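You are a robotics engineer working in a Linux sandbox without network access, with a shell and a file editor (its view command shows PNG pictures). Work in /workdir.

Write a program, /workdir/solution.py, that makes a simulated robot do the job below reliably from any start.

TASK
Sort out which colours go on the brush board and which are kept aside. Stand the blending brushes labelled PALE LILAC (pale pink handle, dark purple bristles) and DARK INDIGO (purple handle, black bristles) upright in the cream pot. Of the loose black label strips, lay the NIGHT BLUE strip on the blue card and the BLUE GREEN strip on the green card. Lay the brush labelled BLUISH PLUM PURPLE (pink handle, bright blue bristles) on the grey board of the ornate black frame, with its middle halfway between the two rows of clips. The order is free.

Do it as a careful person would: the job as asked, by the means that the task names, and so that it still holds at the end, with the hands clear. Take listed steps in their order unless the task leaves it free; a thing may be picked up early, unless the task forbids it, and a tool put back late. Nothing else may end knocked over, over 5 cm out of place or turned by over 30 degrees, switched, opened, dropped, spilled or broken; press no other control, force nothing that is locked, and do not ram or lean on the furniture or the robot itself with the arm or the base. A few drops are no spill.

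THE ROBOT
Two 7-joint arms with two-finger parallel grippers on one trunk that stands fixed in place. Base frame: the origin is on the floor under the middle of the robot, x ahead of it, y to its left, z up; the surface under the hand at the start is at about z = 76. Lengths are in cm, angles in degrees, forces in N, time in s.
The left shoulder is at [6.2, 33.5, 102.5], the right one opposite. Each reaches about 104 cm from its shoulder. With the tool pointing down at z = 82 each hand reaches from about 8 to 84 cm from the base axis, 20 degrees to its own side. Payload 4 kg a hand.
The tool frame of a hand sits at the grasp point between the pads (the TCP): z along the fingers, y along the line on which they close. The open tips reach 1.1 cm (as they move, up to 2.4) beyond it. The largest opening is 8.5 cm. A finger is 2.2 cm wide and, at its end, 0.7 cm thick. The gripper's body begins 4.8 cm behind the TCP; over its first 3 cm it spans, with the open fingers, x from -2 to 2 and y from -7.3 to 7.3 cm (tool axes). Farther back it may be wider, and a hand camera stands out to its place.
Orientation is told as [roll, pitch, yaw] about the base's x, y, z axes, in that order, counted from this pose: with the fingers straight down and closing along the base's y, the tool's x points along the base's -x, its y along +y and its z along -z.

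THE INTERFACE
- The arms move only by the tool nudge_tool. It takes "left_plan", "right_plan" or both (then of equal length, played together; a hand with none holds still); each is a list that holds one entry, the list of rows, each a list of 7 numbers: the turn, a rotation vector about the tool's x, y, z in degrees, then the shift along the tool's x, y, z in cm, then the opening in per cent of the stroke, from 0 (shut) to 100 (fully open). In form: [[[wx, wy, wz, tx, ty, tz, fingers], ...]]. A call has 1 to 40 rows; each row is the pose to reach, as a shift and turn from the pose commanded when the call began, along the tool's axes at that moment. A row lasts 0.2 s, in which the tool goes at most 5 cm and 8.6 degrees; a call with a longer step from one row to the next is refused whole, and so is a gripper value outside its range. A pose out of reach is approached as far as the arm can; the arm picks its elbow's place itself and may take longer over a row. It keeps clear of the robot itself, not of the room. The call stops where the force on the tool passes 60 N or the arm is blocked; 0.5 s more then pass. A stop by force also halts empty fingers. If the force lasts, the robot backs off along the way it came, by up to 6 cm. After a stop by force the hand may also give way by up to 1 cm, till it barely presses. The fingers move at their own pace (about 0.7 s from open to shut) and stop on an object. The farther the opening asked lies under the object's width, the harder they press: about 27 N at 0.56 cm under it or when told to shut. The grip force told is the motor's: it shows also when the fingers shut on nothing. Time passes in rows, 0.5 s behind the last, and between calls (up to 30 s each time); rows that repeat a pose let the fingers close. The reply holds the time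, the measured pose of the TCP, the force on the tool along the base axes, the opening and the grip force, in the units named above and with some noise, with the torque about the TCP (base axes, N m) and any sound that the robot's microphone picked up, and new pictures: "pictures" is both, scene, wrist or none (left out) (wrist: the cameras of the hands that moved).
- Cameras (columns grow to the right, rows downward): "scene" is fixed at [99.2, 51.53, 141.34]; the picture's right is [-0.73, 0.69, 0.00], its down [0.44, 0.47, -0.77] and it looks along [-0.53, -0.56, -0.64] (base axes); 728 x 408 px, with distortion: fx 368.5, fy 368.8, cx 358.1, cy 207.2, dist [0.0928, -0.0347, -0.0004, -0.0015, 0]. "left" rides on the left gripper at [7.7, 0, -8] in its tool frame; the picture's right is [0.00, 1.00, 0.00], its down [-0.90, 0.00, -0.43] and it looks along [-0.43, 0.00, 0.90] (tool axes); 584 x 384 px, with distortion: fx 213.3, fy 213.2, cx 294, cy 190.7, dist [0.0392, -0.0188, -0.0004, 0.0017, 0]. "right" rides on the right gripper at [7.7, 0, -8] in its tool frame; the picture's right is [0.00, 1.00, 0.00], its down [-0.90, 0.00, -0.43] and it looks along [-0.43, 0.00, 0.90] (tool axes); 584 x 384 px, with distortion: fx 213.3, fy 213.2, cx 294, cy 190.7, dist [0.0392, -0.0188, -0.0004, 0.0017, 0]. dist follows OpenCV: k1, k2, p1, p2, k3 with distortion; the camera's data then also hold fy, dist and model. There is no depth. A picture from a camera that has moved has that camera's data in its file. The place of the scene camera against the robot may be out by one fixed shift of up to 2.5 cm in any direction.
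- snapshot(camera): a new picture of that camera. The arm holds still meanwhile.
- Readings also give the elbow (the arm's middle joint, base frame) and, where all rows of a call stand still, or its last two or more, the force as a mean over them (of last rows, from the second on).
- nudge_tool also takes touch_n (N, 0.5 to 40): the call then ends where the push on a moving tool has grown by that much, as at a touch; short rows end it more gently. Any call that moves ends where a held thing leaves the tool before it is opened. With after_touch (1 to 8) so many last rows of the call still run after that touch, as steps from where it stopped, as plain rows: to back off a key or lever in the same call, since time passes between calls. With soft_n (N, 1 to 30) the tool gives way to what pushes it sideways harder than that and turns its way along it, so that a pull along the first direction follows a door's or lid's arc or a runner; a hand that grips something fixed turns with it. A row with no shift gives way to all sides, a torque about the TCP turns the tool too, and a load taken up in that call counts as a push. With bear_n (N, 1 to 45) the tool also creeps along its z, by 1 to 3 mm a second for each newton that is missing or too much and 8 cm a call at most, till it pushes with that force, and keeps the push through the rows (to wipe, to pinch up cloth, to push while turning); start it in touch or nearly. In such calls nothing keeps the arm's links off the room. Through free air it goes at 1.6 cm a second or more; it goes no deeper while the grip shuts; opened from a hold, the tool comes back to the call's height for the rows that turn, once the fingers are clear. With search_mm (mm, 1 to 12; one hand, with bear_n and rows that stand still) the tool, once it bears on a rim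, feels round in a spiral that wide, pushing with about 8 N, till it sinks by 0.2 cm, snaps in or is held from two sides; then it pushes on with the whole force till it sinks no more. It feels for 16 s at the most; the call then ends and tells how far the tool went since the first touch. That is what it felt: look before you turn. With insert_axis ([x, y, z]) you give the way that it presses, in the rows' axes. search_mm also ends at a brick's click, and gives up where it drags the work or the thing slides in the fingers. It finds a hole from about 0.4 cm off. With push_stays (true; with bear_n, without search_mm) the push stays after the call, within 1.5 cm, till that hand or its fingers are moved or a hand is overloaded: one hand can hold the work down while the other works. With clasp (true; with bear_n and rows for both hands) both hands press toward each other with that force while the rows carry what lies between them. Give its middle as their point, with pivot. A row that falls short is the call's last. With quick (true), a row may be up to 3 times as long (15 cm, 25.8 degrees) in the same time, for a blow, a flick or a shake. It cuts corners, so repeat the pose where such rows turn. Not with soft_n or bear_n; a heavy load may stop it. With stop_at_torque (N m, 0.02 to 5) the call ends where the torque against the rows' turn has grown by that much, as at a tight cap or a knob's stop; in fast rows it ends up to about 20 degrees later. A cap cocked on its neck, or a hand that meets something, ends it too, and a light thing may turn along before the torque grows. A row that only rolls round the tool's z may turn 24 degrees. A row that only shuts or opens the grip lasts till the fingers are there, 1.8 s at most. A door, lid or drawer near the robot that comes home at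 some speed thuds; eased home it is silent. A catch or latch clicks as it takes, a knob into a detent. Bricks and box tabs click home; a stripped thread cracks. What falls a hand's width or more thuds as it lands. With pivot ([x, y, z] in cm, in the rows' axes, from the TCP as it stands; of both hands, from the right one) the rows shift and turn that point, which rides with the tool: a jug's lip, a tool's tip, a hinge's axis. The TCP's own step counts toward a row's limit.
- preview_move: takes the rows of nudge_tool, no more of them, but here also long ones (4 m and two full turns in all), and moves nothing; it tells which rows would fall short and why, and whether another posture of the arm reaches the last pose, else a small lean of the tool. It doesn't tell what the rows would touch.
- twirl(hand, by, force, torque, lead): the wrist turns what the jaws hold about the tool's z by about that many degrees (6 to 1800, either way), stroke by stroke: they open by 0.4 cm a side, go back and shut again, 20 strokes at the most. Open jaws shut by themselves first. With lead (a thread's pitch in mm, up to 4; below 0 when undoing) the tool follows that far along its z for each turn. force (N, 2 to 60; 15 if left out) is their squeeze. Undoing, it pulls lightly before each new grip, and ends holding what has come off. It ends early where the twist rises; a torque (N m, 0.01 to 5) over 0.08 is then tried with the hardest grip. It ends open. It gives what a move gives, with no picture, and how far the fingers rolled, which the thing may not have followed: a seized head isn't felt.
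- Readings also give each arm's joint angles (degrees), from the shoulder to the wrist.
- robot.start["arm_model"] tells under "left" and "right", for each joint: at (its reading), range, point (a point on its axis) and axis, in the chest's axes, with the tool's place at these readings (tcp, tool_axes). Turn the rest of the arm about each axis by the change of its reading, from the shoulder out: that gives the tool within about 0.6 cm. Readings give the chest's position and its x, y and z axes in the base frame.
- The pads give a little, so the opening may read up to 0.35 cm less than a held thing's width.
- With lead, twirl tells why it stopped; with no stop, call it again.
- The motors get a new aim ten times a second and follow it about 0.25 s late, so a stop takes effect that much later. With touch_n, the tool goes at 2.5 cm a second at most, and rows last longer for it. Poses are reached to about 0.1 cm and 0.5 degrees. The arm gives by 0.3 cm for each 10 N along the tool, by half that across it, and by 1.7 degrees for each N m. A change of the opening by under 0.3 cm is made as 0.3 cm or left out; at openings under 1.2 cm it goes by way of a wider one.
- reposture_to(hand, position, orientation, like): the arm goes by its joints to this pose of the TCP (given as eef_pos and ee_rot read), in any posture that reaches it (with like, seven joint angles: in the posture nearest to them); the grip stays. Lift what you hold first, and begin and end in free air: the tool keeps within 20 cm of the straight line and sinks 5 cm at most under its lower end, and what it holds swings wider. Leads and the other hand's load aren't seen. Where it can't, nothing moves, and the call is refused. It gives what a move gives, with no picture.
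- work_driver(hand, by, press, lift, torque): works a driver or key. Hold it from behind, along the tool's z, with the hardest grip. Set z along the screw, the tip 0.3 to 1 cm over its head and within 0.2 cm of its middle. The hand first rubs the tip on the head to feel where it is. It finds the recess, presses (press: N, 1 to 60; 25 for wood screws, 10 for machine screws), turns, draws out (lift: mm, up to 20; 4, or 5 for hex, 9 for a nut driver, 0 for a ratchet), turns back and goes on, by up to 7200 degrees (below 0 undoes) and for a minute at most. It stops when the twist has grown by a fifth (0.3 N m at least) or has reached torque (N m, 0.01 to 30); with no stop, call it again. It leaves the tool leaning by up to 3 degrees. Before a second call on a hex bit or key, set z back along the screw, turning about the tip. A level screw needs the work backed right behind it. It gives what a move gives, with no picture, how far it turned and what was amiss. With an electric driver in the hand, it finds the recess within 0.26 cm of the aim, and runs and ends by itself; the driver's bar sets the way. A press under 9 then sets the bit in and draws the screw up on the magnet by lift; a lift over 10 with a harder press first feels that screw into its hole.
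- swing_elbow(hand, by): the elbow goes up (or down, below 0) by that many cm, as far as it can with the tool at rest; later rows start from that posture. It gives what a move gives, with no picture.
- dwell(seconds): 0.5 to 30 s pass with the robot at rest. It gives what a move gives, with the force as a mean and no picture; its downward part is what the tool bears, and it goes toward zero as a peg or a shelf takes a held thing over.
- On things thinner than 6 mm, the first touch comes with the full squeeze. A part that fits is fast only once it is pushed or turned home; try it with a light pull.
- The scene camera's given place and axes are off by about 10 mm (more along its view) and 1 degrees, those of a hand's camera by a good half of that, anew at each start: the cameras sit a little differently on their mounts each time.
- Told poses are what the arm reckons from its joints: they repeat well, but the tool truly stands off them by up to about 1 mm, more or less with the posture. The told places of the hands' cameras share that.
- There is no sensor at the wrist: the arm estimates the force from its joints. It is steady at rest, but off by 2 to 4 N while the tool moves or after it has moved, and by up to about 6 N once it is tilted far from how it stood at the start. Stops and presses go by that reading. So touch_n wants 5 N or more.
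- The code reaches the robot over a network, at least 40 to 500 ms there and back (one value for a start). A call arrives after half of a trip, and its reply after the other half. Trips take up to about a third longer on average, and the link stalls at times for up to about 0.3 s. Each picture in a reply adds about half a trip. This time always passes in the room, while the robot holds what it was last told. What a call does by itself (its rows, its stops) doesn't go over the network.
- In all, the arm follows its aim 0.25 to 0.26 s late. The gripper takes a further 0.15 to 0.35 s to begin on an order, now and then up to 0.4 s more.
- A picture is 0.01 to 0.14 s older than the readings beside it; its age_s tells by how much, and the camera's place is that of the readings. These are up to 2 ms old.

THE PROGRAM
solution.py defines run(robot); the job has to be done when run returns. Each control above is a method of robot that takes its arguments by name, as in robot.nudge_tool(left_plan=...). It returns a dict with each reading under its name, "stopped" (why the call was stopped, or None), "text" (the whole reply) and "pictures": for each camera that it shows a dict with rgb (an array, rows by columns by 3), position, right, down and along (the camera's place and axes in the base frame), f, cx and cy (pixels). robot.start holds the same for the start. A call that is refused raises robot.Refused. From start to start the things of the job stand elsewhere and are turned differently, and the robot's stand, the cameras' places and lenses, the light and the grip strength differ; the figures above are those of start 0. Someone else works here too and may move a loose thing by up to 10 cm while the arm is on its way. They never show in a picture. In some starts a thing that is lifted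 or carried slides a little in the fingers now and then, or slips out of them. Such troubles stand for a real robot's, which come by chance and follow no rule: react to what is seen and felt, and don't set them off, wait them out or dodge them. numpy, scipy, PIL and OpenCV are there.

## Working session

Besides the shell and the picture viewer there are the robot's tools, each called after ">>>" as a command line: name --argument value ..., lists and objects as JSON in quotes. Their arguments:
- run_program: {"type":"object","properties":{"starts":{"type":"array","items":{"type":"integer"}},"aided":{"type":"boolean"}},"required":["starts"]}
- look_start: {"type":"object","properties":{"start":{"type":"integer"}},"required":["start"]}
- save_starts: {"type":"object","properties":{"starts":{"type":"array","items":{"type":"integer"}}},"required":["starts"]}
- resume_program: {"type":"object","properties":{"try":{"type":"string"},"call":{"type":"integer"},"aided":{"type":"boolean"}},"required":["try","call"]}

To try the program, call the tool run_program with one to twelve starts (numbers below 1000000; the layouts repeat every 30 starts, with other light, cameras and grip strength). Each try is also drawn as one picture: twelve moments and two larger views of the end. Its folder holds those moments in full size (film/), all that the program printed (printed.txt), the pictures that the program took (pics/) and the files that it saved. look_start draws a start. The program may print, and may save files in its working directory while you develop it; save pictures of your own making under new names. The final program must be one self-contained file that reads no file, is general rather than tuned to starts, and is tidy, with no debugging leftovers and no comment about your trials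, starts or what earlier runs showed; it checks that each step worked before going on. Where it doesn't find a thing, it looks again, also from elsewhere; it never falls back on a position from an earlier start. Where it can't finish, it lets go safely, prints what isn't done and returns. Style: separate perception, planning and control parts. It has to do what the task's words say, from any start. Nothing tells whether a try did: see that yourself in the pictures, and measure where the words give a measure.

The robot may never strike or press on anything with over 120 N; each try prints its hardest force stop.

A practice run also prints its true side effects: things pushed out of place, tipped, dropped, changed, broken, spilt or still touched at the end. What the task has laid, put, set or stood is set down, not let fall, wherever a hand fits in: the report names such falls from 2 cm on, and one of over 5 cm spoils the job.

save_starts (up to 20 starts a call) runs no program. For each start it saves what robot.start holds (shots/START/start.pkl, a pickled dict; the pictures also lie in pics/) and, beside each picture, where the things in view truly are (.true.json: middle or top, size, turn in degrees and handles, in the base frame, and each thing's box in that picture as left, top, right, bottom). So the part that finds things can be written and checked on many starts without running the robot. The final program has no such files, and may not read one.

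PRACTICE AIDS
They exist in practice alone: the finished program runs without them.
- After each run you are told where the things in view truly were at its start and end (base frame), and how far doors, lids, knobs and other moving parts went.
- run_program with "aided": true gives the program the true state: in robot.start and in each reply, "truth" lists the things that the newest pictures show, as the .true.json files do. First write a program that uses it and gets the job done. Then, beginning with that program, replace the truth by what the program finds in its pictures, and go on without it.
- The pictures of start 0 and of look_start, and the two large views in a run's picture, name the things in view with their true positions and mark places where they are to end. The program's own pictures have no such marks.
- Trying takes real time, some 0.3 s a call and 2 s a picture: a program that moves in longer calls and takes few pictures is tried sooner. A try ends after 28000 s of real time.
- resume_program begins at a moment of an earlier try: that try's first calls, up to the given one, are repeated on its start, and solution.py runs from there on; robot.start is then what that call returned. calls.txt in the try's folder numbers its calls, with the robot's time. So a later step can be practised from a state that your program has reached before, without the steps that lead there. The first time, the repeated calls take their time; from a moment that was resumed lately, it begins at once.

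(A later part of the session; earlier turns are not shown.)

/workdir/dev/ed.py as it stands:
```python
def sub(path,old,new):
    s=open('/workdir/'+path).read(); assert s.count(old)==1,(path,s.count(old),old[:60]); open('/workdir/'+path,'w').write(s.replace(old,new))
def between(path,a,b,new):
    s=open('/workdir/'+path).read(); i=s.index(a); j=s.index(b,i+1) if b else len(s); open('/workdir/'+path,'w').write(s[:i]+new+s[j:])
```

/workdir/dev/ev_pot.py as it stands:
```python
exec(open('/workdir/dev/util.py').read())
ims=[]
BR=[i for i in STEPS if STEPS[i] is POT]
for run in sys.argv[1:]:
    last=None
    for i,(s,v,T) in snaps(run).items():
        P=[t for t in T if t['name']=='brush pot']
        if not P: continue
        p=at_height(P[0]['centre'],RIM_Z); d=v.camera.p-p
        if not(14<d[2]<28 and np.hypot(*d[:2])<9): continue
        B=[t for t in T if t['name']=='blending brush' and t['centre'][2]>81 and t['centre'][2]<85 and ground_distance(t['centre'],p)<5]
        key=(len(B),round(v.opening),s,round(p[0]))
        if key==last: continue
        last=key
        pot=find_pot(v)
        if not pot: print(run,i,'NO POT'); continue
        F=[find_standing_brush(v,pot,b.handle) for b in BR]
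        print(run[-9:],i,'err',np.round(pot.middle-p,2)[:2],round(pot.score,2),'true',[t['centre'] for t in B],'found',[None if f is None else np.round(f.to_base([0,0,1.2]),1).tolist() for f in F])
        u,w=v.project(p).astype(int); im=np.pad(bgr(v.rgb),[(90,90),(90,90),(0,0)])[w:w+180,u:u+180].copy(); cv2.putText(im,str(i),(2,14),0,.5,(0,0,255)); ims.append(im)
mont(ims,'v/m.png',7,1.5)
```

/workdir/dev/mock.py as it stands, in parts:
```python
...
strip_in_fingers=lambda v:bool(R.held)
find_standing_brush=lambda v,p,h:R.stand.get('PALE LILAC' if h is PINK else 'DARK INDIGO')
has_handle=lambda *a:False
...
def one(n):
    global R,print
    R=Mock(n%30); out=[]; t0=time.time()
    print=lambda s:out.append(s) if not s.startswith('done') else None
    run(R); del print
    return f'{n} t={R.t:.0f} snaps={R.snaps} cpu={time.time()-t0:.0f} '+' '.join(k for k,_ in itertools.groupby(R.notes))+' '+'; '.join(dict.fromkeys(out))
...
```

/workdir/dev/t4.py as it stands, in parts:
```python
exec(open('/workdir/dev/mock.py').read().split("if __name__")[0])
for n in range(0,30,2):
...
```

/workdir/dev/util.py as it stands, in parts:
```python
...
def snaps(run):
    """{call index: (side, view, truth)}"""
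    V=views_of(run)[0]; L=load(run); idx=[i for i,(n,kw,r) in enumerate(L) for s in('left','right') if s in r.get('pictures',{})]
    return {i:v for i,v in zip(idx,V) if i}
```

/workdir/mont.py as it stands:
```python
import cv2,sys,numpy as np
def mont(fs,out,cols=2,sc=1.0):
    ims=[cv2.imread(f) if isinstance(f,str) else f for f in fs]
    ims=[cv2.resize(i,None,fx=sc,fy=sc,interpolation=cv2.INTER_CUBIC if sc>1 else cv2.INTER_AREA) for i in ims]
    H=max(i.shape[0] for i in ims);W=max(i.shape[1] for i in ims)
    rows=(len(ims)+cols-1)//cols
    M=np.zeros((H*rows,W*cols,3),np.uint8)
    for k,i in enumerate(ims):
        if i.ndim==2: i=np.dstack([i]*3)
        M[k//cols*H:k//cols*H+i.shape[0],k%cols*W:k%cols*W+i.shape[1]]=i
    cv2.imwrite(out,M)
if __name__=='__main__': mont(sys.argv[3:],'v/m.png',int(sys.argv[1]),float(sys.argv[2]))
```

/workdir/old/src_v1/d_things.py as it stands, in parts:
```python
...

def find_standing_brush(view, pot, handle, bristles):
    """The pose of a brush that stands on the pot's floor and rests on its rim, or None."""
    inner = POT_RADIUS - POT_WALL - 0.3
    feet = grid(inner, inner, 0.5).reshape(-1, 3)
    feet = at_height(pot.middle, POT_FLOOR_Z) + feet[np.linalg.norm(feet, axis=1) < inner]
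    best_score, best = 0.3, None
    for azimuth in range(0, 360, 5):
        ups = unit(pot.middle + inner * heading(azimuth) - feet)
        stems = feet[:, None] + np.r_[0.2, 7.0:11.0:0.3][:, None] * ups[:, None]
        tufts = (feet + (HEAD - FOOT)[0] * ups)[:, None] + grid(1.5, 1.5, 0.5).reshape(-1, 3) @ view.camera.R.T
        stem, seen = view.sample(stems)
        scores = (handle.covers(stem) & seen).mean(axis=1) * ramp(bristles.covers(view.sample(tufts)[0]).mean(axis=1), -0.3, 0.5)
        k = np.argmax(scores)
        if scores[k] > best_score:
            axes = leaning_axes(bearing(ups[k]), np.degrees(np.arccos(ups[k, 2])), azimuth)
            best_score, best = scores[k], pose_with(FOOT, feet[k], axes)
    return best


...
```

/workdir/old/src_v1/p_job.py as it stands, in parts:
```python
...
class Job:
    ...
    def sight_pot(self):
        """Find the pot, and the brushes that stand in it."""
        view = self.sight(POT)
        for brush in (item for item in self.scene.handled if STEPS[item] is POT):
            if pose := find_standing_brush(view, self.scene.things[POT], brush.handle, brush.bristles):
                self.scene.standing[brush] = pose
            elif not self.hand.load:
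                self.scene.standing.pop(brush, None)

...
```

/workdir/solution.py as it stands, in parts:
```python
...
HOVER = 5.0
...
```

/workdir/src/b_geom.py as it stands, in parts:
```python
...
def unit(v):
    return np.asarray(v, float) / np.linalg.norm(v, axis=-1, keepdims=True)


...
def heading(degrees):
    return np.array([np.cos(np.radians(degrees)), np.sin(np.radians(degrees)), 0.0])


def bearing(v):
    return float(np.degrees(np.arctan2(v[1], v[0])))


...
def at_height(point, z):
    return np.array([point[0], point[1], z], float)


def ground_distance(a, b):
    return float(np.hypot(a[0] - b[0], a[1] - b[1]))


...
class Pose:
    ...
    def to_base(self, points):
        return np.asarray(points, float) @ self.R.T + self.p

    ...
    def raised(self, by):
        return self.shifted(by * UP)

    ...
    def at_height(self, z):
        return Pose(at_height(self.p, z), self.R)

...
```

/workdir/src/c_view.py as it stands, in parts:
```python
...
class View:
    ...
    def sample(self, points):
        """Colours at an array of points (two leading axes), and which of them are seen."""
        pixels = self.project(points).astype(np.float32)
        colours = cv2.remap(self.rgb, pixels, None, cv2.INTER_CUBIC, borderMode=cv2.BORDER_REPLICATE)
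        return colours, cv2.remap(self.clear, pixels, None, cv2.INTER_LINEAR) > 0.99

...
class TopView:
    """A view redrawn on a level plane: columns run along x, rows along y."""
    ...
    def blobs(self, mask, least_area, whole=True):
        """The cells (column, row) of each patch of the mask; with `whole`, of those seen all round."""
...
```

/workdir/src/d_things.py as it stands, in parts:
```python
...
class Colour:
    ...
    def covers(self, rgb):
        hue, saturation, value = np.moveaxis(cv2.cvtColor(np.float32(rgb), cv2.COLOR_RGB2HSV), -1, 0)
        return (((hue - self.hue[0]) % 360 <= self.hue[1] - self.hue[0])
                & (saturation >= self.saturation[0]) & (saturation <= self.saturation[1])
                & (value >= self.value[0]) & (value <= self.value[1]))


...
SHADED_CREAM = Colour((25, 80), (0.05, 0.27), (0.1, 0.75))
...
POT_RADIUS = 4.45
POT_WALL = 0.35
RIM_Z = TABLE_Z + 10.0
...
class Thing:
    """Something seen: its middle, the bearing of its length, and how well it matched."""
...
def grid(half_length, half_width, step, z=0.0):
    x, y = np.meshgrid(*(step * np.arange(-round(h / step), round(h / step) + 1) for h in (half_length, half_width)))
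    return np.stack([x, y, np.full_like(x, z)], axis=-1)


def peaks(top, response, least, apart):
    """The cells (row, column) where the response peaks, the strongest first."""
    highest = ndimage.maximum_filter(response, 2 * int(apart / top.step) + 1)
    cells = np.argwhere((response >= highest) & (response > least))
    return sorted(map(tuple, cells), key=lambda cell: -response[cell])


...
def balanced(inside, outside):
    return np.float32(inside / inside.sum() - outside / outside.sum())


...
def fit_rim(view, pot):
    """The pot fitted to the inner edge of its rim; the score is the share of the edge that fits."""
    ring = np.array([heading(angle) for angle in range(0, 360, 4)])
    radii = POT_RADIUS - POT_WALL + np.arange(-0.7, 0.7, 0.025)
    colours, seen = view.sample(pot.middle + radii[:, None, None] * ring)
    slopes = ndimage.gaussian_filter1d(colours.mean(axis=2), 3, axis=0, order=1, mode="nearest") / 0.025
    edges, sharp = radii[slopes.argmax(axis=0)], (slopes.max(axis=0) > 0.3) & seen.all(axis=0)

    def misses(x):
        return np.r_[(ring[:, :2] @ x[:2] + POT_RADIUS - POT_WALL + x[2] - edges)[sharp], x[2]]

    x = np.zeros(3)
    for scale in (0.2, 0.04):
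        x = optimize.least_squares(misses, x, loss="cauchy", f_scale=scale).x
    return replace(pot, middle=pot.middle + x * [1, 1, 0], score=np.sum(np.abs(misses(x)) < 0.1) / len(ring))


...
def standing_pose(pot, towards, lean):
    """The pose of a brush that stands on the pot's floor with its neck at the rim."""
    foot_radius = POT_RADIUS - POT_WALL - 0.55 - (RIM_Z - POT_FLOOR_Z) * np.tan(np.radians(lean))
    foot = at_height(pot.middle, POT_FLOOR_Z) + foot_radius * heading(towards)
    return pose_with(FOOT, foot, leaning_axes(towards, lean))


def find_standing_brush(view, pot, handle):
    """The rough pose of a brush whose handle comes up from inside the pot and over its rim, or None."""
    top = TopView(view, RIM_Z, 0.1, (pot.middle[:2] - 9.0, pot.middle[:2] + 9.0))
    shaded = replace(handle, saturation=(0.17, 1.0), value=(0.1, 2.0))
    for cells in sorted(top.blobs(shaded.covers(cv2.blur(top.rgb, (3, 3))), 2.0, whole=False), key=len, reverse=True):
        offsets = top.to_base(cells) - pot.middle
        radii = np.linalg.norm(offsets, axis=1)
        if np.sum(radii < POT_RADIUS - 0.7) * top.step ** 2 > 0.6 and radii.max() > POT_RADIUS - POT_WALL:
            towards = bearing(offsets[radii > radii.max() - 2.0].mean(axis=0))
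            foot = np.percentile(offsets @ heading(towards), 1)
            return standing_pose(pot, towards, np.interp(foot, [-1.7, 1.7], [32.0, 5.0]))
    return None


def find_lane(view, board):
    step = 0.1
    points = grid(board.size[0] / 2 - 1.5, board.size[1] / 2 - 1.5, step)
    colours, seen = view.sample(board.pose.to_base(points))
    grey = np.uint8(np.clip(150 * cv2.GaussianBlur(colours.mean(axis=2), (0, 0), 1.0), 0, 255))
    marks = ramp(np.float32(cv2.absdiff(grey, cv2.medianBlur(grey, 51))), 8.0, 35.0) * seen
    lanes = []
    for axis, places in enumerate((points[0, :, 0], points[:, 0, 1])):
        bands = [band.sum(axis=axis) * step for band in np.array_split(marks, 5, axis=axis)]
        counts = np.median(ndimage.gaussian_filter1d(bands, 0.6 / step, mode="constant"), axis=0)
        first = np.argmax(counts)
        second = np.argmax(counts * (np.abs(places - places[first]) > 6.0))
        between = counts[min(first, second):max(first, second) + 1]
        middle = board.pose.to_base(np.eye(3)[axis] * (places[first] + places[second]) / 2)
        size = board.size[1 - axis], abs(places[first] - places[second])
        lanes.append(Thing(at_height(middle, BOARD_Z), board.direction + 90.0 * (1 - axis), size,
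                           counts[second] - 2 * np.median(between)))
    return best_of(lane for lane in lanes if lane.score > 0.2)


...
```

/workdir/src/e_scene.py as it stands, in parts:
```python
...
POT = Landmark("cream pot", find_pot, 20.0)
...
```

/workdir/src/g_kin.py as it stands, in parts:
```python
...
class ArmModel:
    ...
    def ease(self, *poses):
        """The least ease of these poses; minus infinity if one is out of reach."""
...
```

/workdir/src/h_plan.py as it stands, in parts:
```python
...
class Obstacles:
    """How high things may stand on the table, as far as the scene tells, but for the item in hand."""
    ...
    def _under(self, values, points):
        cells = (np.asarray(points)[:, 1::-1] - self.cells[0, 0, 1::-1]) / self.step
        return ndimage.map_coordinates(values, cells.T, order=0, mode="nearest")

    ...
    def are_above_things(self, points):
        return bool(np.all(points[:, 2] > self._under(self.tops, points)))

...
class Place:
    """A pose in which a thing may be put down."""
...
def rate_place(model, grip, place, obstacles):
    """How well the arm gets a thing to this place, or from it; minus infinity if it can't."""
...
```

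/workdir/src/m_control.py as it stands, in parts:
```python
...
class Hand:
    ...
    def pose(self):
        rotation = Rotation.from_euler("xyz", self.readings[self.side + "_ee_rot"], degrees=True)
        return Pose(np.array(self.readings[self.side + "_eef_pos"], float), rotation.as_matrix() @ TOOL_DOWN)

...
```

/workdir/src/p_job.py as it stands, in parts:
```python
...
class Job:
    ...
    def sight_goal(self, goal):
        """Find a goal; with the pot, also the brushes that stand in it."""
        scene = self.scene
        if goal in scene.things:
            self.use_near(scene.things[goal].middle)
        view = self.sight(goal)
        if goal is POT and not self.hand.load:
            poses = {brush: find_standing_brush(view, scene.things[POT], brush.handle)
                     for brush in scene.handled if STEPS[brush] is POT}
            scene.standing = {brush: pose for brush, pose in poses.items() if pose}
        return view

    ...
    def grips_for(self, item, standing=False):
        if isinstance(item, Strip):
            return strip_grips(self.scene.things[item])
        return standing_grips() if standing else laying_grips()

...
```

View /workdir/v/m.png

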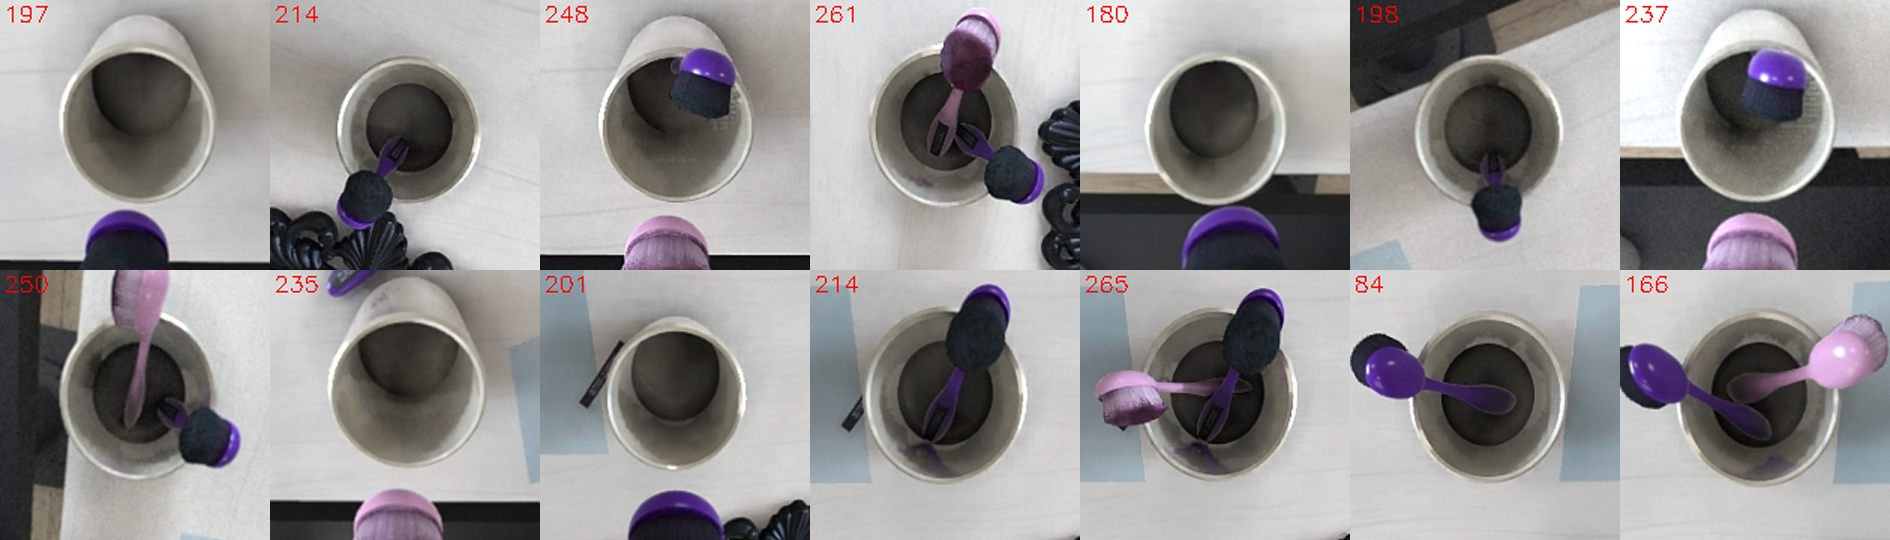

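```bash
cd /workdir && cat > dev/ev_rim.py <<'EOF'
exec(open('/workdir/dev/util.py').read())
def fit(view,pot):
    ring = np.array([heading(angle) for angle in range(0, 360, 4)])
    radii = POT_RADIUS - POT_WALL + np.arange(-0.7, 0.7, 0.025)
    colours, seen = view.sample(pot.middle + radii[:, None, None] * ring)
    slopes = ndimage.gaussian_filter1d(colours.mean(axis=2), 3, axis=0, order=1, mode="nearest") / 0.025
    edges, sharp = radii[slopes.argmax(axis=0)], (slopes.max(axis=0) > 0.3) & seen.all(axis=0)
    def misses(x):
        return np.r_[(ring[:, :2] @ x[:2] + POT_RADIUS - POT_WALL + x[2] - edges)[sharp], x[2]]
    x = np.zeros(3)
    for scale in (0.2, 0.08):
        x = optimize.least_squares(misses, x, loss="cauchy", f_scale=scale).x
    m=np.abs(misses(x))
    return pot.middle+x*[1,1,0],x[2],sharp.mean(),[np.sum(m<t)/90 for t in(.1,.2,.3)]
for run in sys.argv[1:]:
    for i,(s,v,T) in snaps(run).items():
        if v.camera.p[2]<RIM_Z+10: continue
        P=[t for t in T if t['name']=='brush pot']
        p=at_height(P[0]['centre'],RIM_Z) if P else np.zeros(3)
        top = TopView(v, RIM_Z, 0.15)
        cream = np.float32(SHADED_CREAM.covers(cv2.GaussianBlur(top.rgb, (0, 0), 1.5)) & top.seen)
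        radius = np.linalg.norm(grid(5.0, 5.0, top.step), axis=2) - (POT_RADIUS - POT_WALL)
        filled = cv2.filter2D(cream, -1, np.float32(radius < 0) / np.sum(radius < 0))
        edged = cv2.filter2D(top.grey, -1, balanced(np.abs(radius - 0.17) < 0.17, np.abs(radius + 0.25) < 0.2))
        vis=v.sample(p+4.1*np.array([[heading(a) for a in range(0,360,10)]]))[1].mean() if P else 0
        hit=False
        for cell in peaks(top, edged * (filled > 0.25), 0.06, 1.0)[:4]:
            m,dr,sh,sc=fit(v,Thing(top.points[cell],0,(9,9)))
            e=ground_distance(m,p)
            if e<1: 
                if hit: continue
                hit=True
            print('TRUE ' if e<1 else 'FALSE',run[-9:],i,f'vis {vis:.2f} up {unit(v.camera.p-m)[2]:.2f} d {np.linalg.norm(v.camera.p-m):.0f} err {e:.2f} dr {dr:.2f} edged {edged[cell]:.2f} fill {filled[cell]:.2f} sharp {sh:.2f}',np.round(sc,2))
        if not hit and vis>.7: print('MISS ',run[-9:],i,f'vis {vis:.2f} up {unit(v.camera.p-p)[2]:.2f}')
EOF
OMP_NUM_THREADS=1 python3 dev/ev_rim.py runs/013_start0 runs/014_start{20,8,25,11} runs/016_start25 > /tmp/rim.txt; grep -c TRUE /tmp/rim.txt; grep TRUE /tmp/rim.txt | awk '{print $(NF-1), $0}' | sort -n | cut -d' ' -f2- | head -60; echo; grep FALSE /tmp/rim.txt | head -30; grep MISS /tmp/rim.txt | awk '$7>0.55' | head -20
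```

```text
82
TRUE  13_start0 27 vis 0.31 up 0.78 d 34 err 0.40 dr -0.01 edged 0.26 fill 0.29 sharp 0.04 [0.06 0.06 0.06]
TRUE  4_start11 6 vis 0.22 up 0.55 d 58 err 0.57 dr -0.00 edged 0.08 fill 0.32 sharp 0.07 [0.08 0.08 0.08]
TRUE  14_start8 251 vis 0.25 up 0.48 d 23 err 0.31 dr 0.00 edged 0.15 fill 0.32 sharp 0.20 [0.21 0.21 0.21]
TRUE  13_start0 186 vis 0.31 up 0.57 d 20 err 0.09 dr -0.01 edged 0.24 fill 0.52 sharp 0.29 [0.3 0.3 0.3]
TRUE  4_start20 95 vis 0.39 up 0.60 d 29 err 0.20 dr 0.01 edged 0.21 fill 0.28 sharp 0.37 [0.38 0.38 0.38]
TRUE  4_start25 24 vis 0.42 up 0.68 d 29 err 0.51 dr 0.21 edged 0.21 fill 0.53 sharp 0.39 [0.39 0.39 0.4 ]
TRUE  4_start20 6 vis 0.47 up 0.63 d 50 err 0.34 dr 0.18 edged 0.24 fill 0.45 sharp 0.49 [0.42 0.47 0.49]
TRUE  4_start11 912 vis 0.53 up 0.90 d 27 err 0.18 dr 0.23 edged 0.26 fill 0.29 sharp 0.52 [0.42 0.49 0.53]
TRUE  4_start25 97 vis 0.58 up 0.77 d 22 err 0.11 dr 0.15 edged 0.35 fill 0.55 sharp 0.57 [0.44 0.52 0.58]
TRUE  4_start11 825 vis 0.53 up 0.90 d 27 err 0.11 dr 0.09 edged 0.26 fill 0.30 sharp 0.52 [0.48 0.53 0.53]
TRUE  13_start0 6 vis 0.72 up 0.63 d 51 err 0.03 dr -0.00 edged 0.29 fill 0.89 sharp 0.70 [0.54 0.54 0.58]
TRUE  4_start25 329 vis 1.00 up 1.00 d 19 err 0.09 dr 0.06 edged 0.25 fill 0.51 sharp 0.93 [0.53 0.58 0.67]
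TRUE  4_start25 326 vis 1.00 up 1.00 d 19 err 0.10 dr 0.06 edged 0.25 fill 0.50 sharp 0.92 [0.56 0.59 0.68]
TRUE  4_start25 302 vis 1.00 up 1.00 d 19 err 0.09 dr 0.06 edged 0.25 fill 0.51 sharp 0.93 [0.52 0.6  0.68]
TRUE  4_start11 30 vis 0.61 up 0.61 d 34 err 0.28 dr 0.11 edged 0.24 fill 0.69 sharp 0.60 [0.6  0.61 0.61]
TRUE  14_start8 200 vis 0.89 up 0.74 d 14 err 0.12 dr 0.21 edged 0.31 fill 0.87 sharp 0.89 [0.62 0.62 0.69]
TRUE  14_start8 279 vis 1.00 up 1.00 d 20 err 0.45 dr -0.10 edged 0.23 fill 0.78 sharp 0.98 [0.43 0.62 0.72]
TRUE  4_start20 30 vis 0.75 up 0.59 d 34 err 0.17 dr 0.06 edged 0.24 fill 0.80 sharp 0.61 [0.62 0.62 0.62]
TRUE  4_start11 512 vis 1.00 up 1.00 d 20 err 0.17 dr 0.08 edged 0.28 fill 0.73 sharp 1.00 [0.57 0.64 0.68]
TRUE  14_start8 24 vis 0.75 up 0.66 d 30 err 0.08 dr -0.03 edged 0.25 fill 0.85 sharp 0.70 [0.62 0.66 0.66]
TRUE  14_start8 282 vis 1.00 up 1.00 d 20 err 0.41 dr -0.10 edged 0.24 fill 0.77 sharp 0.98 [0.47 0.66 0.73]
TRUE  14_start8 285 vis 1.00 up 1.00 d 20 err 0.42 dr -0.10 edged 0.24 fill 0.78 sharp 0.98 [0.44 0.66 0.76]
TRUE  4_start25 265 vis 1.00 up 1.00 d 20 err 0.22 dr 0.13 edged 0.24 fill 0.49 sharp 0.96 [0.58 0.66 0.74]
TRUE  4_start25 268 vis 1.00 up 1.00 d 20 err 0.16 dr 0.11 edged 0.24 fill 0.50 sharp 0.91 [0.58 0.66 0.72]
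TRUE  4_start25 271 vis 1.00 up 1.00 d 20 err 0.17 dr 0.11 edged 0.25 fill 0.49 sharp 0.90 [0.6  0.67 0.72]
TRUE  4_start25 214 vis 1.00 up 1.00 d 19 err 0.08 dr 0.09 edged 0.27 fill 0.64 sharp 0.97 [0.59 0.68 0.77]
TRUE  4_start25 249 vis 1.00 up 0.91 d 20 err 0.25 dr 0.09 edged 0.27 fill 0.42 sharp 1.00 [0.51 0.68 0.76]
TRUE  4_start11 518 vis 1.00 up 1.00 d 21 err 0.12 dr 0.09 edged 0.30 fill 0.75 sharp 1.00 [0.58 0.7  0.73]
TRUE  4_start11 620 vis 1.00 up 0.86 d 28 err 0.08 dr 0.08 edged 0.26 fill 0.53 sharp 0.86 [0.63 0.7  0.71]
TRUE  4_start11 711 vis 1.00 up 1.00 d 21 err 0.13 dr 0.08 edged 0.29 fill 0.71 sharp 1.00 [0.63 0.68 0.7 ]
TRUE  4_start25 299 vis 1.00 up 1.00 d 19 err 0.09 dr 0.08 edged 0.24 fill 0.50 sharp 0.94 [0.51 0.58 0.7 ]
TRUE  4_start20 253 vis 1.00 up 1.00 d 20 err 0.20 dr 0.10 edged 0.26 fill 0.64 sharp 0.87 [0.6  0.71 0.72]
TRUE  4_start20 256 vis 1.00 up 1.00 d 20 err 0.21 dr 0.10 edged 0.26 fill 0.63 sharp 0.84 [0.62 0.71 0.71]
TRUE  6_start25 128 vis 1.00 up 0.72 d 22 err 0.04 dr -0.00 edged 0.42 fill 0.56 sharp 0.93 [0.7  0.71 0.81]
TRUE  13_start0 214 vis 1.00 up 1.00 d 21 err 0.16 dr 0.16 edged 0.28 fill 0.82 sharp 0.92 [0.6  0.72 0.79]
TRUE  4_start11 708 vis 1.00 up 1.00 d 21 err 0.11 dr 0.06 edged 0.30 fill 0.75 sharp 1.00 [0.62 0.72 0.74]
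TRUE  13_start0 248 vis 1.00 up 0.91 d 21 err 0.31 dr 0.08 edged 0.31 fill 0.81 sharp 1.00 [0.58 0.73 0.83]
TRUE  13_start0 261 vis 1.00 up 1.00 d 21 err 0.11 dr 0.14 edged 0.22 fill 0.55 sharp 0.94 [0.6  0.73 0.77]
TRUE  4_start11 515 vis 1.00 up 1.00 d 21 err 0.05 dr 0.04 edged 0.31 fill 0.73 sharp 1.00 [0.51 0.74 0.81]
TRUE  4_start20 198 vis 1.00 up 1.00 d 20 err 0.21 dr 0.10 edged 0.26 fill 0.83 sharp 0.92 [0.56 0.74 0.76]
TRUE  4_start20 250 vis 1.00 up 1.00 d 20 err 0.21 dr 0.10 edged 0.26 fill 0.61 sharp 0.90 [0.59 0.74 0.74]
TRUE  4_start25 335 vis 1.00 up 0.81 d 21 err 0.11 dr 0.13 edged 0.29 fill 0.52 sharp 0.84 [0.67 0.74 0.79]
TRUE  13_start0 264 vis 1.00 up 1.00 d 21 err 0.09 dr 0.14 edged 0.22 fill 0.57 sharp 0.97 [0.6  0.77 0.79]
TRUE  14_start8 262 vis 1.00 up 0.90 d 20 err 0.19 dr 0.06 edged 0.37 fill 0.93 sharp 1.00 [0.64 0.77 0.87]
TRUE  14_start8 296 vis 1.00 up 0.75 d 24 err 0.40 dr 0.18 edged 0.35 fill 0.85 sharp 0.87 [0.67 0.77 0.83]
TRUE  6_start25 166 vis 1.00 up 1.00 d 19 err 0.09 dr 0.05 edged 0.27 fill 0.58 sharp 0.94 [0.63 0.77 0.84]
TRUE  13_start0 267 vis 1.00 up 1.00 d 21 err 0.08 dr 0.13 edged 0.22 fill 0.57 sharp 0.93 [0.54 0.78 0.79]
TRUE  14_start8 21 vis 1.00 up 0.93 d 34 err 0.11 dr -0.03 edged 0.31 fill 0.87 sharp 0.90 [0.76 0.78 0.78]
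TRUE  4_start25 308 vis 1.00 up 0.81 d 21 err 0.15 dr 0.13 edged 0.29 fill 0.50 sharp 0.84 [0.66 0.78 0.79]
TRUE  6_start25 46 vis 1.00 up 0.73 d 23 err 0.07 dr 0.03 edged 0.33 fill 0.69 sharp 0.88 [0.7  0.78 0.78]
TRUE  4_start11 935 vis 1.00 up 1.00 d 20 err 0.24 dr 0.09 edged 0.32 fill 0.79 sharp 1.00 [0.64 0.8  0.84]
TRUE  4_start25 281 vis 1.00 up 0.81 d 21 err 0.10 dr 0.12 edged 0.30 fill 0.53 sharp 0.84 [0.63 0.78 0.8 ]
TRUE  14_start8 235 vis 1.00 up 0.90 d 20 err 0.11 dr 0.08 edged 0.36 fill 0.92 sharp 1.00 [0.7  0.81 0.87]
TRUE  14_start8 30 vis 1.00 up 0.65 d 30 err 0.16 dr 0.03 edged 0.28 fill 0.92 sharp 0.80 [0.74 0.81 0.81]
TRUE  4_start11 938 vis 1.00 up 1.00 d 20 err 0.24 dr 0.10 edged 0.30 fill 0.81 sharp 1.00 [0.63 0.81 0.86]
TRUE  4_start25 21 vis 1.00 up 0.88 d 36 err 0.14 dr 0.04 edged 0.29 fill 0.83 sharp 0.86 [0.79 0.81 0.81]
TRUE  6_start25 84 vis 1.00 up 1.00 d 20 err 0.06 dr 0.04 edged 0.29 fill 0.79 sharp 0.97 [0.72 0.81 0.89]
TRUE  4_start25 127 vis 1.00 up 0.77 d 22 err 0.09 dr 0.13 edged 0.41 fill 0.97 sharp 0.89 [0.73 0.82 0.89]
TRUE  4_start25 201 vis 1.00 up 0.97 d 22 err 0.04 dr 0.03 edged 0.36 fill 0.94 sharp 1.00 [0.66 0.83 0.84]
TRUE  13_start0 21 vis 1.00 up 0.99 d 33 err 0.08 dr 0.04 edged 0.36 fill 0.94 sharp 1.00 [0.79 0.84 0.84]

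FALSE 13_start0 3 vis 1.00 up 0.82 d 44 err 59.39 dr -0.08 edged 0.12 fill 0.48 sharp 0.76 [0.29 0.44 0.53]
FALSE 13_start0 3 vis 1.00 up 0.84 d 43 err 57.87 dr -0.03 edged 0.10 fill 0.43 sharp 0.39 [0.14 0.19 0.23]
FALSE 13_start0 3 vis 1.00 up 0.68 d 53 err 3.37 dr 0.02 edged 0.09 fill 0.61 sharp 0.44 [0.18 0.3  0.32]
FALSE 13_start0 6 vis 0.72 up 0.66 d 49 err 3.31 dr -0.00 edged 0.10 fill 0.69 sharp 0.43 [0.21 0.27 0.33]
FALSE 13_start0 6 vis 0.72 up 0.60 d 54 err 3.57 dr -0.01 edged 0.06 fill 0.27 sharp 0.07 [0.03 0.03 0.04]
FALSE 13_start0 6 vis 0.72 up 0.73 d 44 err 9.12 dr -0.20 edged 0.06 fill 0.42 sharp 0.37 [0.18 0.22 0.3 ]
FALSE 13_start0 9 vis 0.00 up 0.66 d 31 err 55.26 dr -0.46 edged 0.09 fill 0.41 sharp 0.40 [0.18 0.23 0.28]
FALSE 13_start0 9 vis 0.00 up 0.68 d 30 err 54.15 dr -0.00 edged 0.08 fill 0.42 sharp 0.50 [0.16 0.24 0.33]
FALSE 13_start0 9 vis 0.00 up 0.68 d 30 err 53.67 dr 0.01 edged 0.07 fill 0.35 sharp 0.46 [0.21 0.29 0.34]
FALSE 13_start0 9 vis 0.00 up 0.62 d 33 err 57.89 dr -1.26 edged 0.07 fill 0.30 sharp 0.23 [0.1  0.16 0.18]
FALSE 13_start0 12 vis 0.00 up 0.79 d 33 err 58.62 dr -0.23 edged 0.11 fill 0.48 sharp 0.54 [0.19 0.3  0.43]
FALSE 13_start0 12 vis 0.00 up 0.76 d 35 err 61.01 dr 0.23 edged 0.06 fill 0.45 sharp 0.37 [0.18 0.22 0.28]
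FALSE 13_start0 12 vis 0.00 up 0.83 d 32 err 56.39 dr -0.01 edged 0.06 fill 0.32 sharp 0.20 [0.08 0.11 0.13]
FALSE 13_start0 18 vis 0.00 up 0.87 d 35 err 35.74 dr -0.11 edged 0.10 fill 0.25 sharp 0.38 [0.16 0.22 0.26]
FALSE 13_start0 21 vis 1.00 up 0.60 d 54 err 47.96 dr -0.05 edged 0.07 fill 0.73 sharp 0.18 [0.11 0.13 0.16]
FALSE 13_start0 21 vis 1.00 up 0.64 d 51 err 43.53 dr -0.34 edged 0.06 fill 0.98 sharp 0.33 [0.16 0.23 0.26]
FALSE 13_start0 24 vis 1.00 up 0.87 d 24 err 4.23 dr -0.22 edged 0.07 fill 0.44 sharp 0.43 [0.22 0.29 0.37]
FALSE 13_start0 30 vis 1.00 up 0.88 d 23 err 3.79 dr -0.08 edged 0.07 fill 0.57 sharp 0.38 [0.16 0.23 0.24]
FALSE 13_start0 129 vis 0.00 up 0.65 d 28 err 50.20 dr -0.16 edged 0.07 fill 0.25 sharp 0.51 [0.26 0.36 0.39]
FALSE 13_start0 133 vis 0.00 up 0.72 d 25 err 58.89 dr -0.28 edged 0.12 fill 0.37 sharp 0.40 [0.18 0.28 0.31]
FALSE 13_start0 133 vis 0.00 up 0.76 d 24 err 57.86 dr -0.27 edged 0.10 fill 0.35 sharp 0.54 [0.22 0.32 0.4 ]
FALSE 13_start0 133 vis 0.00 up 0.58 d 32 err 73.41 dr 0.02 edged 0.07 fill 0.26 sharp 0.24 [0.11 0.14 0.17]
FALSE 13_start0 133 vis 0.00 up 0.73 d 25 err 60.20 dr -0.48 edged 0.06 fill 0.29 sharp 0.24 [0.1  0.14 0.16]
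FALSE 13_start0 164 vis 0.00 up 0.74 d 25 err 59.50 dr -0.20 edged 0.13 fill 0.39 sharp 0.68 [0.22 0.42 0.58]
FALSE 13_start0 164 vis 0.00 up 0.74 d 25 err 60.73 dr -0.49 edged 0.07 fill 0.32 sharp 0.33 [0.13 0.21 0.26]
FALSE 13_start0 186 vis 0.31 up 0.51 d 22 err 2.59 dr -0.00 edged 0.06 fill 0.26 sharp 0.03 [0.04 0.04 0.04]
FALSE 13_start0 197 vis 1.00 up 0.47 d 40 err 30.94 dr 0.01 edged 0.08 fill 0.97 sharp 0.26 [0.16 0.18 0.19]
FALSE 13_start0 197 vis 1.00 up 0.58 d 33 err 20.11 dr 0.04 edged 0.07 fill 0.26 sharp 0.29 [0.16 0.17 0.19]
FALSE 13_start0 197 vis 1.00 up 0.44 d 43 err 34.01 dr 0.28 edged 0.07 fill 0.99 sharp 0.22 [0.11 0.14 0.18]
FALSE 13_start0 214 vis 1.00 up 1.00 d 21 err 1.15 dr -0.32 edged 0.08 fill 0.68 sharp 0.63 [0.24 0.4  0.47]
```

```bash
cd /workdir && grep FALSE /tmp/rim.txt | awk '{print $15, $0}' | sort -rn | cut -d' ' -f2- | head -14; grep MISS /tmp/rim.txt | head
cat > dev/ev_rim2.py <<'EOF'
exec(open('/workdir/dev/util.py').read())
def fit(view,pot,lo,hi,log):
    ring = np.array([heading(angle) for angle in range(0, 360, 4)])
    radii = POT_RADIUS - POT_WALL + np.arange(lo, hi, 0.025)
    colours, seen = view.sample(pot.middle + radii[:, None, None] * ring)
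    g=colours.mean(axis=2); g=np.log(np.maximum(g,.25)) if log else g
    slopes = ndimage.gaussian_filter1d(g, 3, axis=0, order=1, mode="nearest") / 0.025
    edges, sharp = radii[slopes.argmax(axis=0)], (slopes.max(axis=0) > 0.3) & seen.all(axis=0)
    def misses(x):
        return np.r_[(ring[:, :2] @ x[:2] + POT_RADIUS - POT_WALL + x[2] - edges)[sharp], x[2]]
    x = np.zeros(3)
    for scale in (0.2, 0.08):
        x = optimize.least_squares(misses, x, loss="cauchy", f_scale=scale).x
    m=np.abs(misses(x))
    return pot.middle+x*[1,1,0],np.sum(m<.2)/90
E=[]
for run in sys.argv[1:]:
    for i,(s,v,T) in snaps(run).items():
        if v.camera.p[2]<RIM_Z+10: continue
        P=[t for t in T if t['name']=='brush pot']
        if not P: continue
        p=at_height(P[0]['centre'],RIM_Z)
        vis=v.sample(p+4.1*np.array([[heading(a) for a in range(0,360,10)]]))[1].mean()
        if vis<.7: continue
        top = TopView(v, RIM_Z, 0.15)
        radius = np.linalg.norm(grid(5.0, 5.0, top.step), axis=2) - (POT_RADIUS - POT_WALL)
        edged = cv2.filter2D(top.grey, -1, balanced(np.abs(radius - 0.17) < 0.17, np.abs(radius + 0.25) < 0.2))
        for cell in peaks(top, edged, 0.15, 1.0)[:4]:
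            if ground_distance(top.points[cell],p)<1:
                r=[ground_distance(top.points[cell],p),edged[cell]]
                for a in [(-.7,.7,0),(-.7,.7,1),(-.5,.4,0),(-.5,.4,1),(-.5,.3,1)]:
                    m,sc=fit(v,Thing(top.points[cell],0,(9,9)),*a); r+=[ground_distance(m,p),sc]
                E.append(r); break
E=np.array(E); np.set_printoptions(precision=2,suppress=True,linewidth=150); print(len(E)); print(np.percentile(E,[0,10,50,90,100],axis=0))
EOF
OMP_NUM_THREADS=1 python3 dev/ev_rim2.py runs/013_start0 runs/014_start{20,8,25,11} runs/016_start25
```

```text
FALSE 4_start25 281 vis 1.00 up 0.77 d 22 err 2.64 dr 0.11 edged 0.15 fill 0.31 sharp 0.42 [0.11 0.23 0.29]
FALSE 4_start11 338 vis 1.00 up 0.52 d 35 err 27.91 dr 0.00 edged 0.15 fill 0.49 sharp 0.04 [0.03 0.06 0.06]
FALSE 4_start25 335 vis 1.00 up 0.77 d 22 err 2.73 dr 0.07 edged 0.14 fill 0.30 sharp 0.42 [0.14 0.22 0.29]
FALSE 4_start25 308 vis 1.00 up 0.77 d 22 err 2.76 dr 0.08 edged 0.14 fill 0.29 sharp 0.41 [0.16 0.21 0.29]
FALSE 4_start20 147 vis 0.00 up 0.68 d 26 err 55.37 dr -0.02 edged 0.14 fill 0.34 sharp 0.64 [0.24 0.41 0.49]
FALSE 4_start11 307 vis 1.00 up 0.50 d 36 err 29.25 dr -0.01 edged 0.14 fill 0.51 sharp 0.09 [0.06 0.07 0.08]
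FALSE 4_start11 186 vis 0.00 up 0.85 d 21 err 69.81 dr -0.26 edged 0.14 fill 0.37 sharp 0.77 [0.3  0.41 0.54]
FALSE 4_start11 154 vis 0.00 up 0.89 d 27 err 69.81 dr -0.26 edged 0.14 fill 0.39 sharp 0.82 [0.31 0.43 0.5 ]
FALSE 4_start11 148 vis 0.00 up 0.86 d 20 err 69.70 dr -0.26 edged 0.14 fill 0.38 sharp 0.74 [0.27 0.4  0.54]
FALSE 14_start8 146 vis 0.00 up 0.79 d 23 err 51.47 dr -0.18 edged 0.14 fill 0.32 sharp 0.72 [0.24 0.37 0.57]
FALSE 4_start25 142 vis 0.00 up 0.62 d 28 err 43.34 dr -0.24 edged 0.13 fill 0.42 sharp 0.67 [0.23 0.36 0.42]
FALSE 4_start25 142 vis 0.00 up 0.58 d 29 err 44.87 dr -0.16 edged 0.13 fill 0.43 sharp 0.59 [0.22 0.37 0.46]
FALSE 4_start11 921 vis 0.00 up 0.75 d 31 err 67.85 dr -0.22 edged 0.13 fill 0.38 sharp 0.80 [0.24 0.43 0.54]
FALSE 4_start11 594 vis 0.00 up 0.84 d 21 err 69.13 dr -0.21 edged 0.13 fill 0.39 sharp 0.67 [0.27 0.4  0.5 ]
71
[[0.   0.22 0.03 0.54 0.02 0.58 0.03 0.64 0.02 0.63 0.02 0.6 ]
 [0.06 0.24 0.08 0.62 0.07 0.63 0.06 0.71 0.07 0.66 0.07 0.66]
 [0.15 0.3  0.13 0.78 0.16 0.76 0.13 0.81 0.13 0.8  0.16 0.8 ]
 [0.31 0.4  0.32 0.94 0.45 0.93 0.32 0.96 0.4  0.94 0.44 0.93]
 [0.4  0.45 0.57 1.01 0.62 0.98 0.45 1.01 0.45 0.99 0.52 1.  ]]
```

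```bash
cd /workdir && cat > /tmp/p.py <<'EOF'
exec(open('/workdir/dev/ed.py').read())
sub('src/d_things.py',"np.arange(-0.7, 0.7, 0.025)","np.arange(-0.5, 0.4, 0.025)")
sub('src/d_things.py',"""    for scale in (0.2, 0.04):
        x = optimize.least_squares(misses, x, loss="cauchy", f_scale=scale).x
    return replace(pot, middle=pot.middle + x * [1, 1, 0], score=np.sum(np.abs(misses(x)) < 0.1) / len(ring))""",
"""    for scale in (0.2, 0.08):
        x = optimize.least_squares(misses, x, loss="cauchy", f_scale=scale).x
    return replace(pot, middle=pot.middle + x * [1, 1, 0], score=np.sum(np.abs(misses(x)) < 0.2) / len(ring))""")
sub('src/d_things.py',"edged * (filled > 0.25), 0.06, 1.0)","edged * (filled > 0.25), 0.15, 1.0)")
between('src/d_things.py',"def find_standing_brush","def find_lane",'''def find_standing_brush(view, pot, handle, bristles):
    """The rough pose of a brush whose handle comes up from inside the pot and over its rim, or None."""
    top = TopView(view, RIM_Z, 0.1, (pot.middle[:2] - 9.0, pot.middle[:2] + 9.0))
    colours = cv2.blur(top.rgb, (3, 3))
    on_handle = replace(handle, saturation=(0.17, 1.0), value=(0.1, 2.0)).covers(colours)
    for cells in top.blobs(ndimage.binary_dilation(on_handle | bristles.covers(colours)), 2.0, whole=False):
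        offsets = top.to_base(cells[on_handle[cells[:, 1], cells[:, 0]]]) - pot.middle
        radii = np.linalg.norm(offsets, axis=1)
        if np.sum(radii < POT_RADIUS - 0.7) * top.step ** 2 > 0.6:
            towards = bearing(offsets[radii > np.percentile(radii, 95) - 1.5].mean(axis=0))
            foot = np.percentile(offsets @ heading(towards), 2)
            return standing_pose(pot, towards, np.interp(foot, [-1.7, 1.7], [32.0, 5.0]))
    return None


''')
sub('src/p_job.py',"scene.things[POT], brush.handle)","scene.things[POT], brush.handle, brush.bristles)")
sub('dev/mock.py',"lambda v,p,h:R.stand","lambda v,p,h,b:R.stand")
sub('dev/ev_pot.py',",b.handle)",",b.handle,b.bristles)")
EOF
python3 /tmp/p.py && OMP_NUM_THREADS=1 python3 dev/ev_pot.py runs/013_start0 runs/014_start{20,8,25,11} runs/016_start25 runs/017_start{0,25}
```

```text
13_start0 197 err [-0.07  0.01] 0.96 true [] found [None, None]
13_start0 214 err [-0.07  0.17] 0.76 true [[43.3, 17.3, 83.9]] found [[44.5, 17.2, 83.8], None]
13_start0 248 err [-0.24  0.17] 0.82 true [[43.3, 17.3, 83.9]] found [[44.3, 16.3, 84.0], None]
13_start0 261 err [-0.01  0.14] 0.7 true [[40.9, 19.0, 83.1], [43.3, 17.3, 83.9]] found [[44.5, 16.8, 83.8], [41.2, 21.5, 83.4]]
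4_start20 180 err [-0.07  0.14] 0.88 true [] found [None, None]
4_start20 198 err [0.1  0.18] 0.74 true [[29.8, 12.9, 84.0]] found [[31.1, 12.7, 83.9], None]
4_start20 237 err [0.09 0.09] 0.9 true [[29.8, 12.9, 84.0]] found [[31.0, 12.1, 84.0], None]
4_start20 250 err [0.1  0.18] 0.77 true [[26.3, 15.2, 82.9], [29.8, 12.9, 84.0]] found [[31.1, 12.5, 84.0], [27.0, 16.7, 83.2]]
14_start8 235 err [0.07 0.08] 0.93 true [] found [None, None]
14_start8 279 err [-0.22  0.38] 0.71 true [[41.0, 13.9, 84.0]] found [None, [41.9, 13.6, 84.0]]
4_start25 201 err [ 0.04 -0.05] 0.96 true [] found [None, None]
4_start25 214 err [-0.04  0.05] 0.71 true [[35.8, 5.5, 82.9]] found [[34.0, 6.2, 82.5], None]
4_start25 249 err [-0.09  0.2 ] 0.78 true [[35.8, 5.5, 82.9]] found [[33.4, 6.7, 83.0], None]
4_start25 265 err [-0.14  0.15] 0.73 true [[35.8, 3.9, 83.1], [35.8, 5.6, 82.9]] found [[33.9, 6.4, 82.5], [35.7, 1.8, 83.6]]
4_start25 299 err [-0.04  0.07] 0.68 true [[35.8, 3.9, 83.1], [35.8, 5.6, 82.9]] found [[34.0, 6.2, 82.5], [35.4, 1.8, 83.5]]
4_start11 307 err [-0.09  0.01] 0.92 true [] found [None, None]
4_start11 498 err [-0.02  0.09] 0.92 true [] found [None, None]
4_start11 512 err [0.06 0.04] 0.81 true [[31.3, 28.2, 84.0]] found [None, [31.1, 29.5, 84.0]]
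4_start11 935 err [0.07 0.27] 0.79 true [[31.3, 28.2, 84.0]] found [None, [31.6, 29.7, 84.0]]
6_start25 84 err [ 0.   -0.05] 0.81 true [[36.8, 7.1, 82.7]] found [[36.9, 7.9, 83.1], None]
6_start25 166 err [-0.09 -0.  ] 0.78 true [[37.6, 3.6, 83.0], [35.7, 7.8, 82.8]] found [[36.8, 8.1, 83.2], [37.4, 2.1, 83.4]]
```

```bash
cd /workdir && cat > /tmp/m1.py <<'EOF'
import sys
src=open('/workdir/dev/mock.py').read().split("if __name__")[0]
exec(src)
_ch=Job.choose_hand
def ch(s,item,places):
    try: _ch(s,item,places)
    except Trouble:
        th=s.scene.things[item]; ob=Obstacles(s.scene,item)
        import builtins; P=builtins.print
        P(item.name,th.middle,th.direction,len(places),places[0].in_pot,places[0].pose.p)
        for side,m in s.models.items():
            for g in s.grips_for(item,places[0].in_pot)[:3]:
                tool=th.pose@g.tool; t2=places[0].pose@g.tool
                P(side,rate_place(m,g,Place(th.pose),ob),ob.are_above_things(tool.to_base(g.bulk)),m.ease(tool.raised(-1),tool.raised(HOVER)),'|',rate_place(m,g,places[0],ob),len(m.barred))
        raise
Job.choose_hand=ch
for n in sys.argv[1:]: print(one(int(n)))
EOF
OMP_NUM_THREADS=1 python3 /tmp/m1.py 8 25
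```

```text
DARK INDIGO [ 62. -26.  76.] 94.0 36 True [34.99626555 14.6        84.06626368]
right -inf False 21.25 | -inf 0
left -inf False 25.0 | -inf 0
8 t=480 snaps=53 cpu=35 l:BLUI>78,29/t8 r:NIGH>33,-1/t0 r:BLUE>36,-30/t0 r:DARK>62,-26/t0 r:DARK>34,13/t40/az-40 l:PALE>42,22/t0 l:PALE>31,12/t40/az-120 DARK INDIGO: no arm can take DARK INDIGO where it has to go
DARK INDIGO [ 42. -30.  76.] 64.0 36 True [38.89626555  5.2        84.06626368]
right -inf False 19.97841159846564 | -inf 0
left -inf False 25.0 | -inf 0
25 t=458 snaps=53 cpu=34 l:BLUI>78,19/t16 r:NIGH>36,-7/t0 r:BLUE>28,-26/t9 r:DARK>42,-30/t0 r:DARK>37,2/t40/az-80 r:PALE>34,18/t0 l:PALE>38,7/t40/az40 DARK INDIGO: no arm can take DARK INDIGO where it has to go
```

```bash
cd /workdir && python3 - <<'EOF'
s=open('/tmp/m1.py').read()
s=s.replace("        raise\n","        q=tool.to_base(g.bulk); u=ob._under(ob.tops,q); P(np.c_[q,u][q[:,2]<=u].round(2)[:6]); cv2.imwrite('/workdir/v/t%d.png'%th.middle[0],cv2.resize(np.uint8(np.dstack([(ob.tops-76)*35,(ob.tops-76)*35,s.scene.bare*120])),None,fx=2,fy=2))\n        raise\n")
open('/tmp/m1.py','w').write(s)
EOF
OMP_NUM_THREADS=1 python3 /tmp/m1.py 8 25
```

```text
DARK INDIGO [ 62. -26.  76.] 94.0 36 True [34.99626555 14.6        84.06626368]
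right -inf False 21.25 | -inf 0
left -inf False 25.0 | -inf 0
[[65.64 -8.35 80.3  82.5 ]
 [63.22 -8.52 80.3  82.5 ]
 [60.79 -8.69 80.3  82.5 ]
 [58.36 -8.86 80.3  82.5 ]
 [55.93 -9.03 80.3  82.5 ]]
8 t=480 snaps=53 cpu=40 l:BLUI>78,29/t8 r:NIGH>33,-1/t0 r:BLUE>36,-30/t0 r:DARK>62,-26/t0 r:DARK>34,13/t40/az-40 l:PALE>42,22/t0 l:PALE>31,12/t40/az-120 DARK INDIGO: no arm can take DARK INDIGO where it has to go
DARK INDIGO [ 42. -30.  76.] 64.0 36 True [38.89626555  5.2        84.06626368]
right -inf False 19.97841159846564 | -inf 0
left -inf False 25.0 | -inf 0
[[ 56.17 -17.6   80.3   82.5 ]]
25 t=458 snaps=53 cpu=39 l:BLUI>78,19/t16 r:NIGH>36,-7/t0 r:BLUE>28,-26/t9 r:DARK>42,-30/t0 r:DARK>37,2/t40/az-80 r:PALE>34,18/t0 l:PALE>38,7/t40/az40 DARK INDIGO: no arm can take DARK INDIGO where it has to go
```

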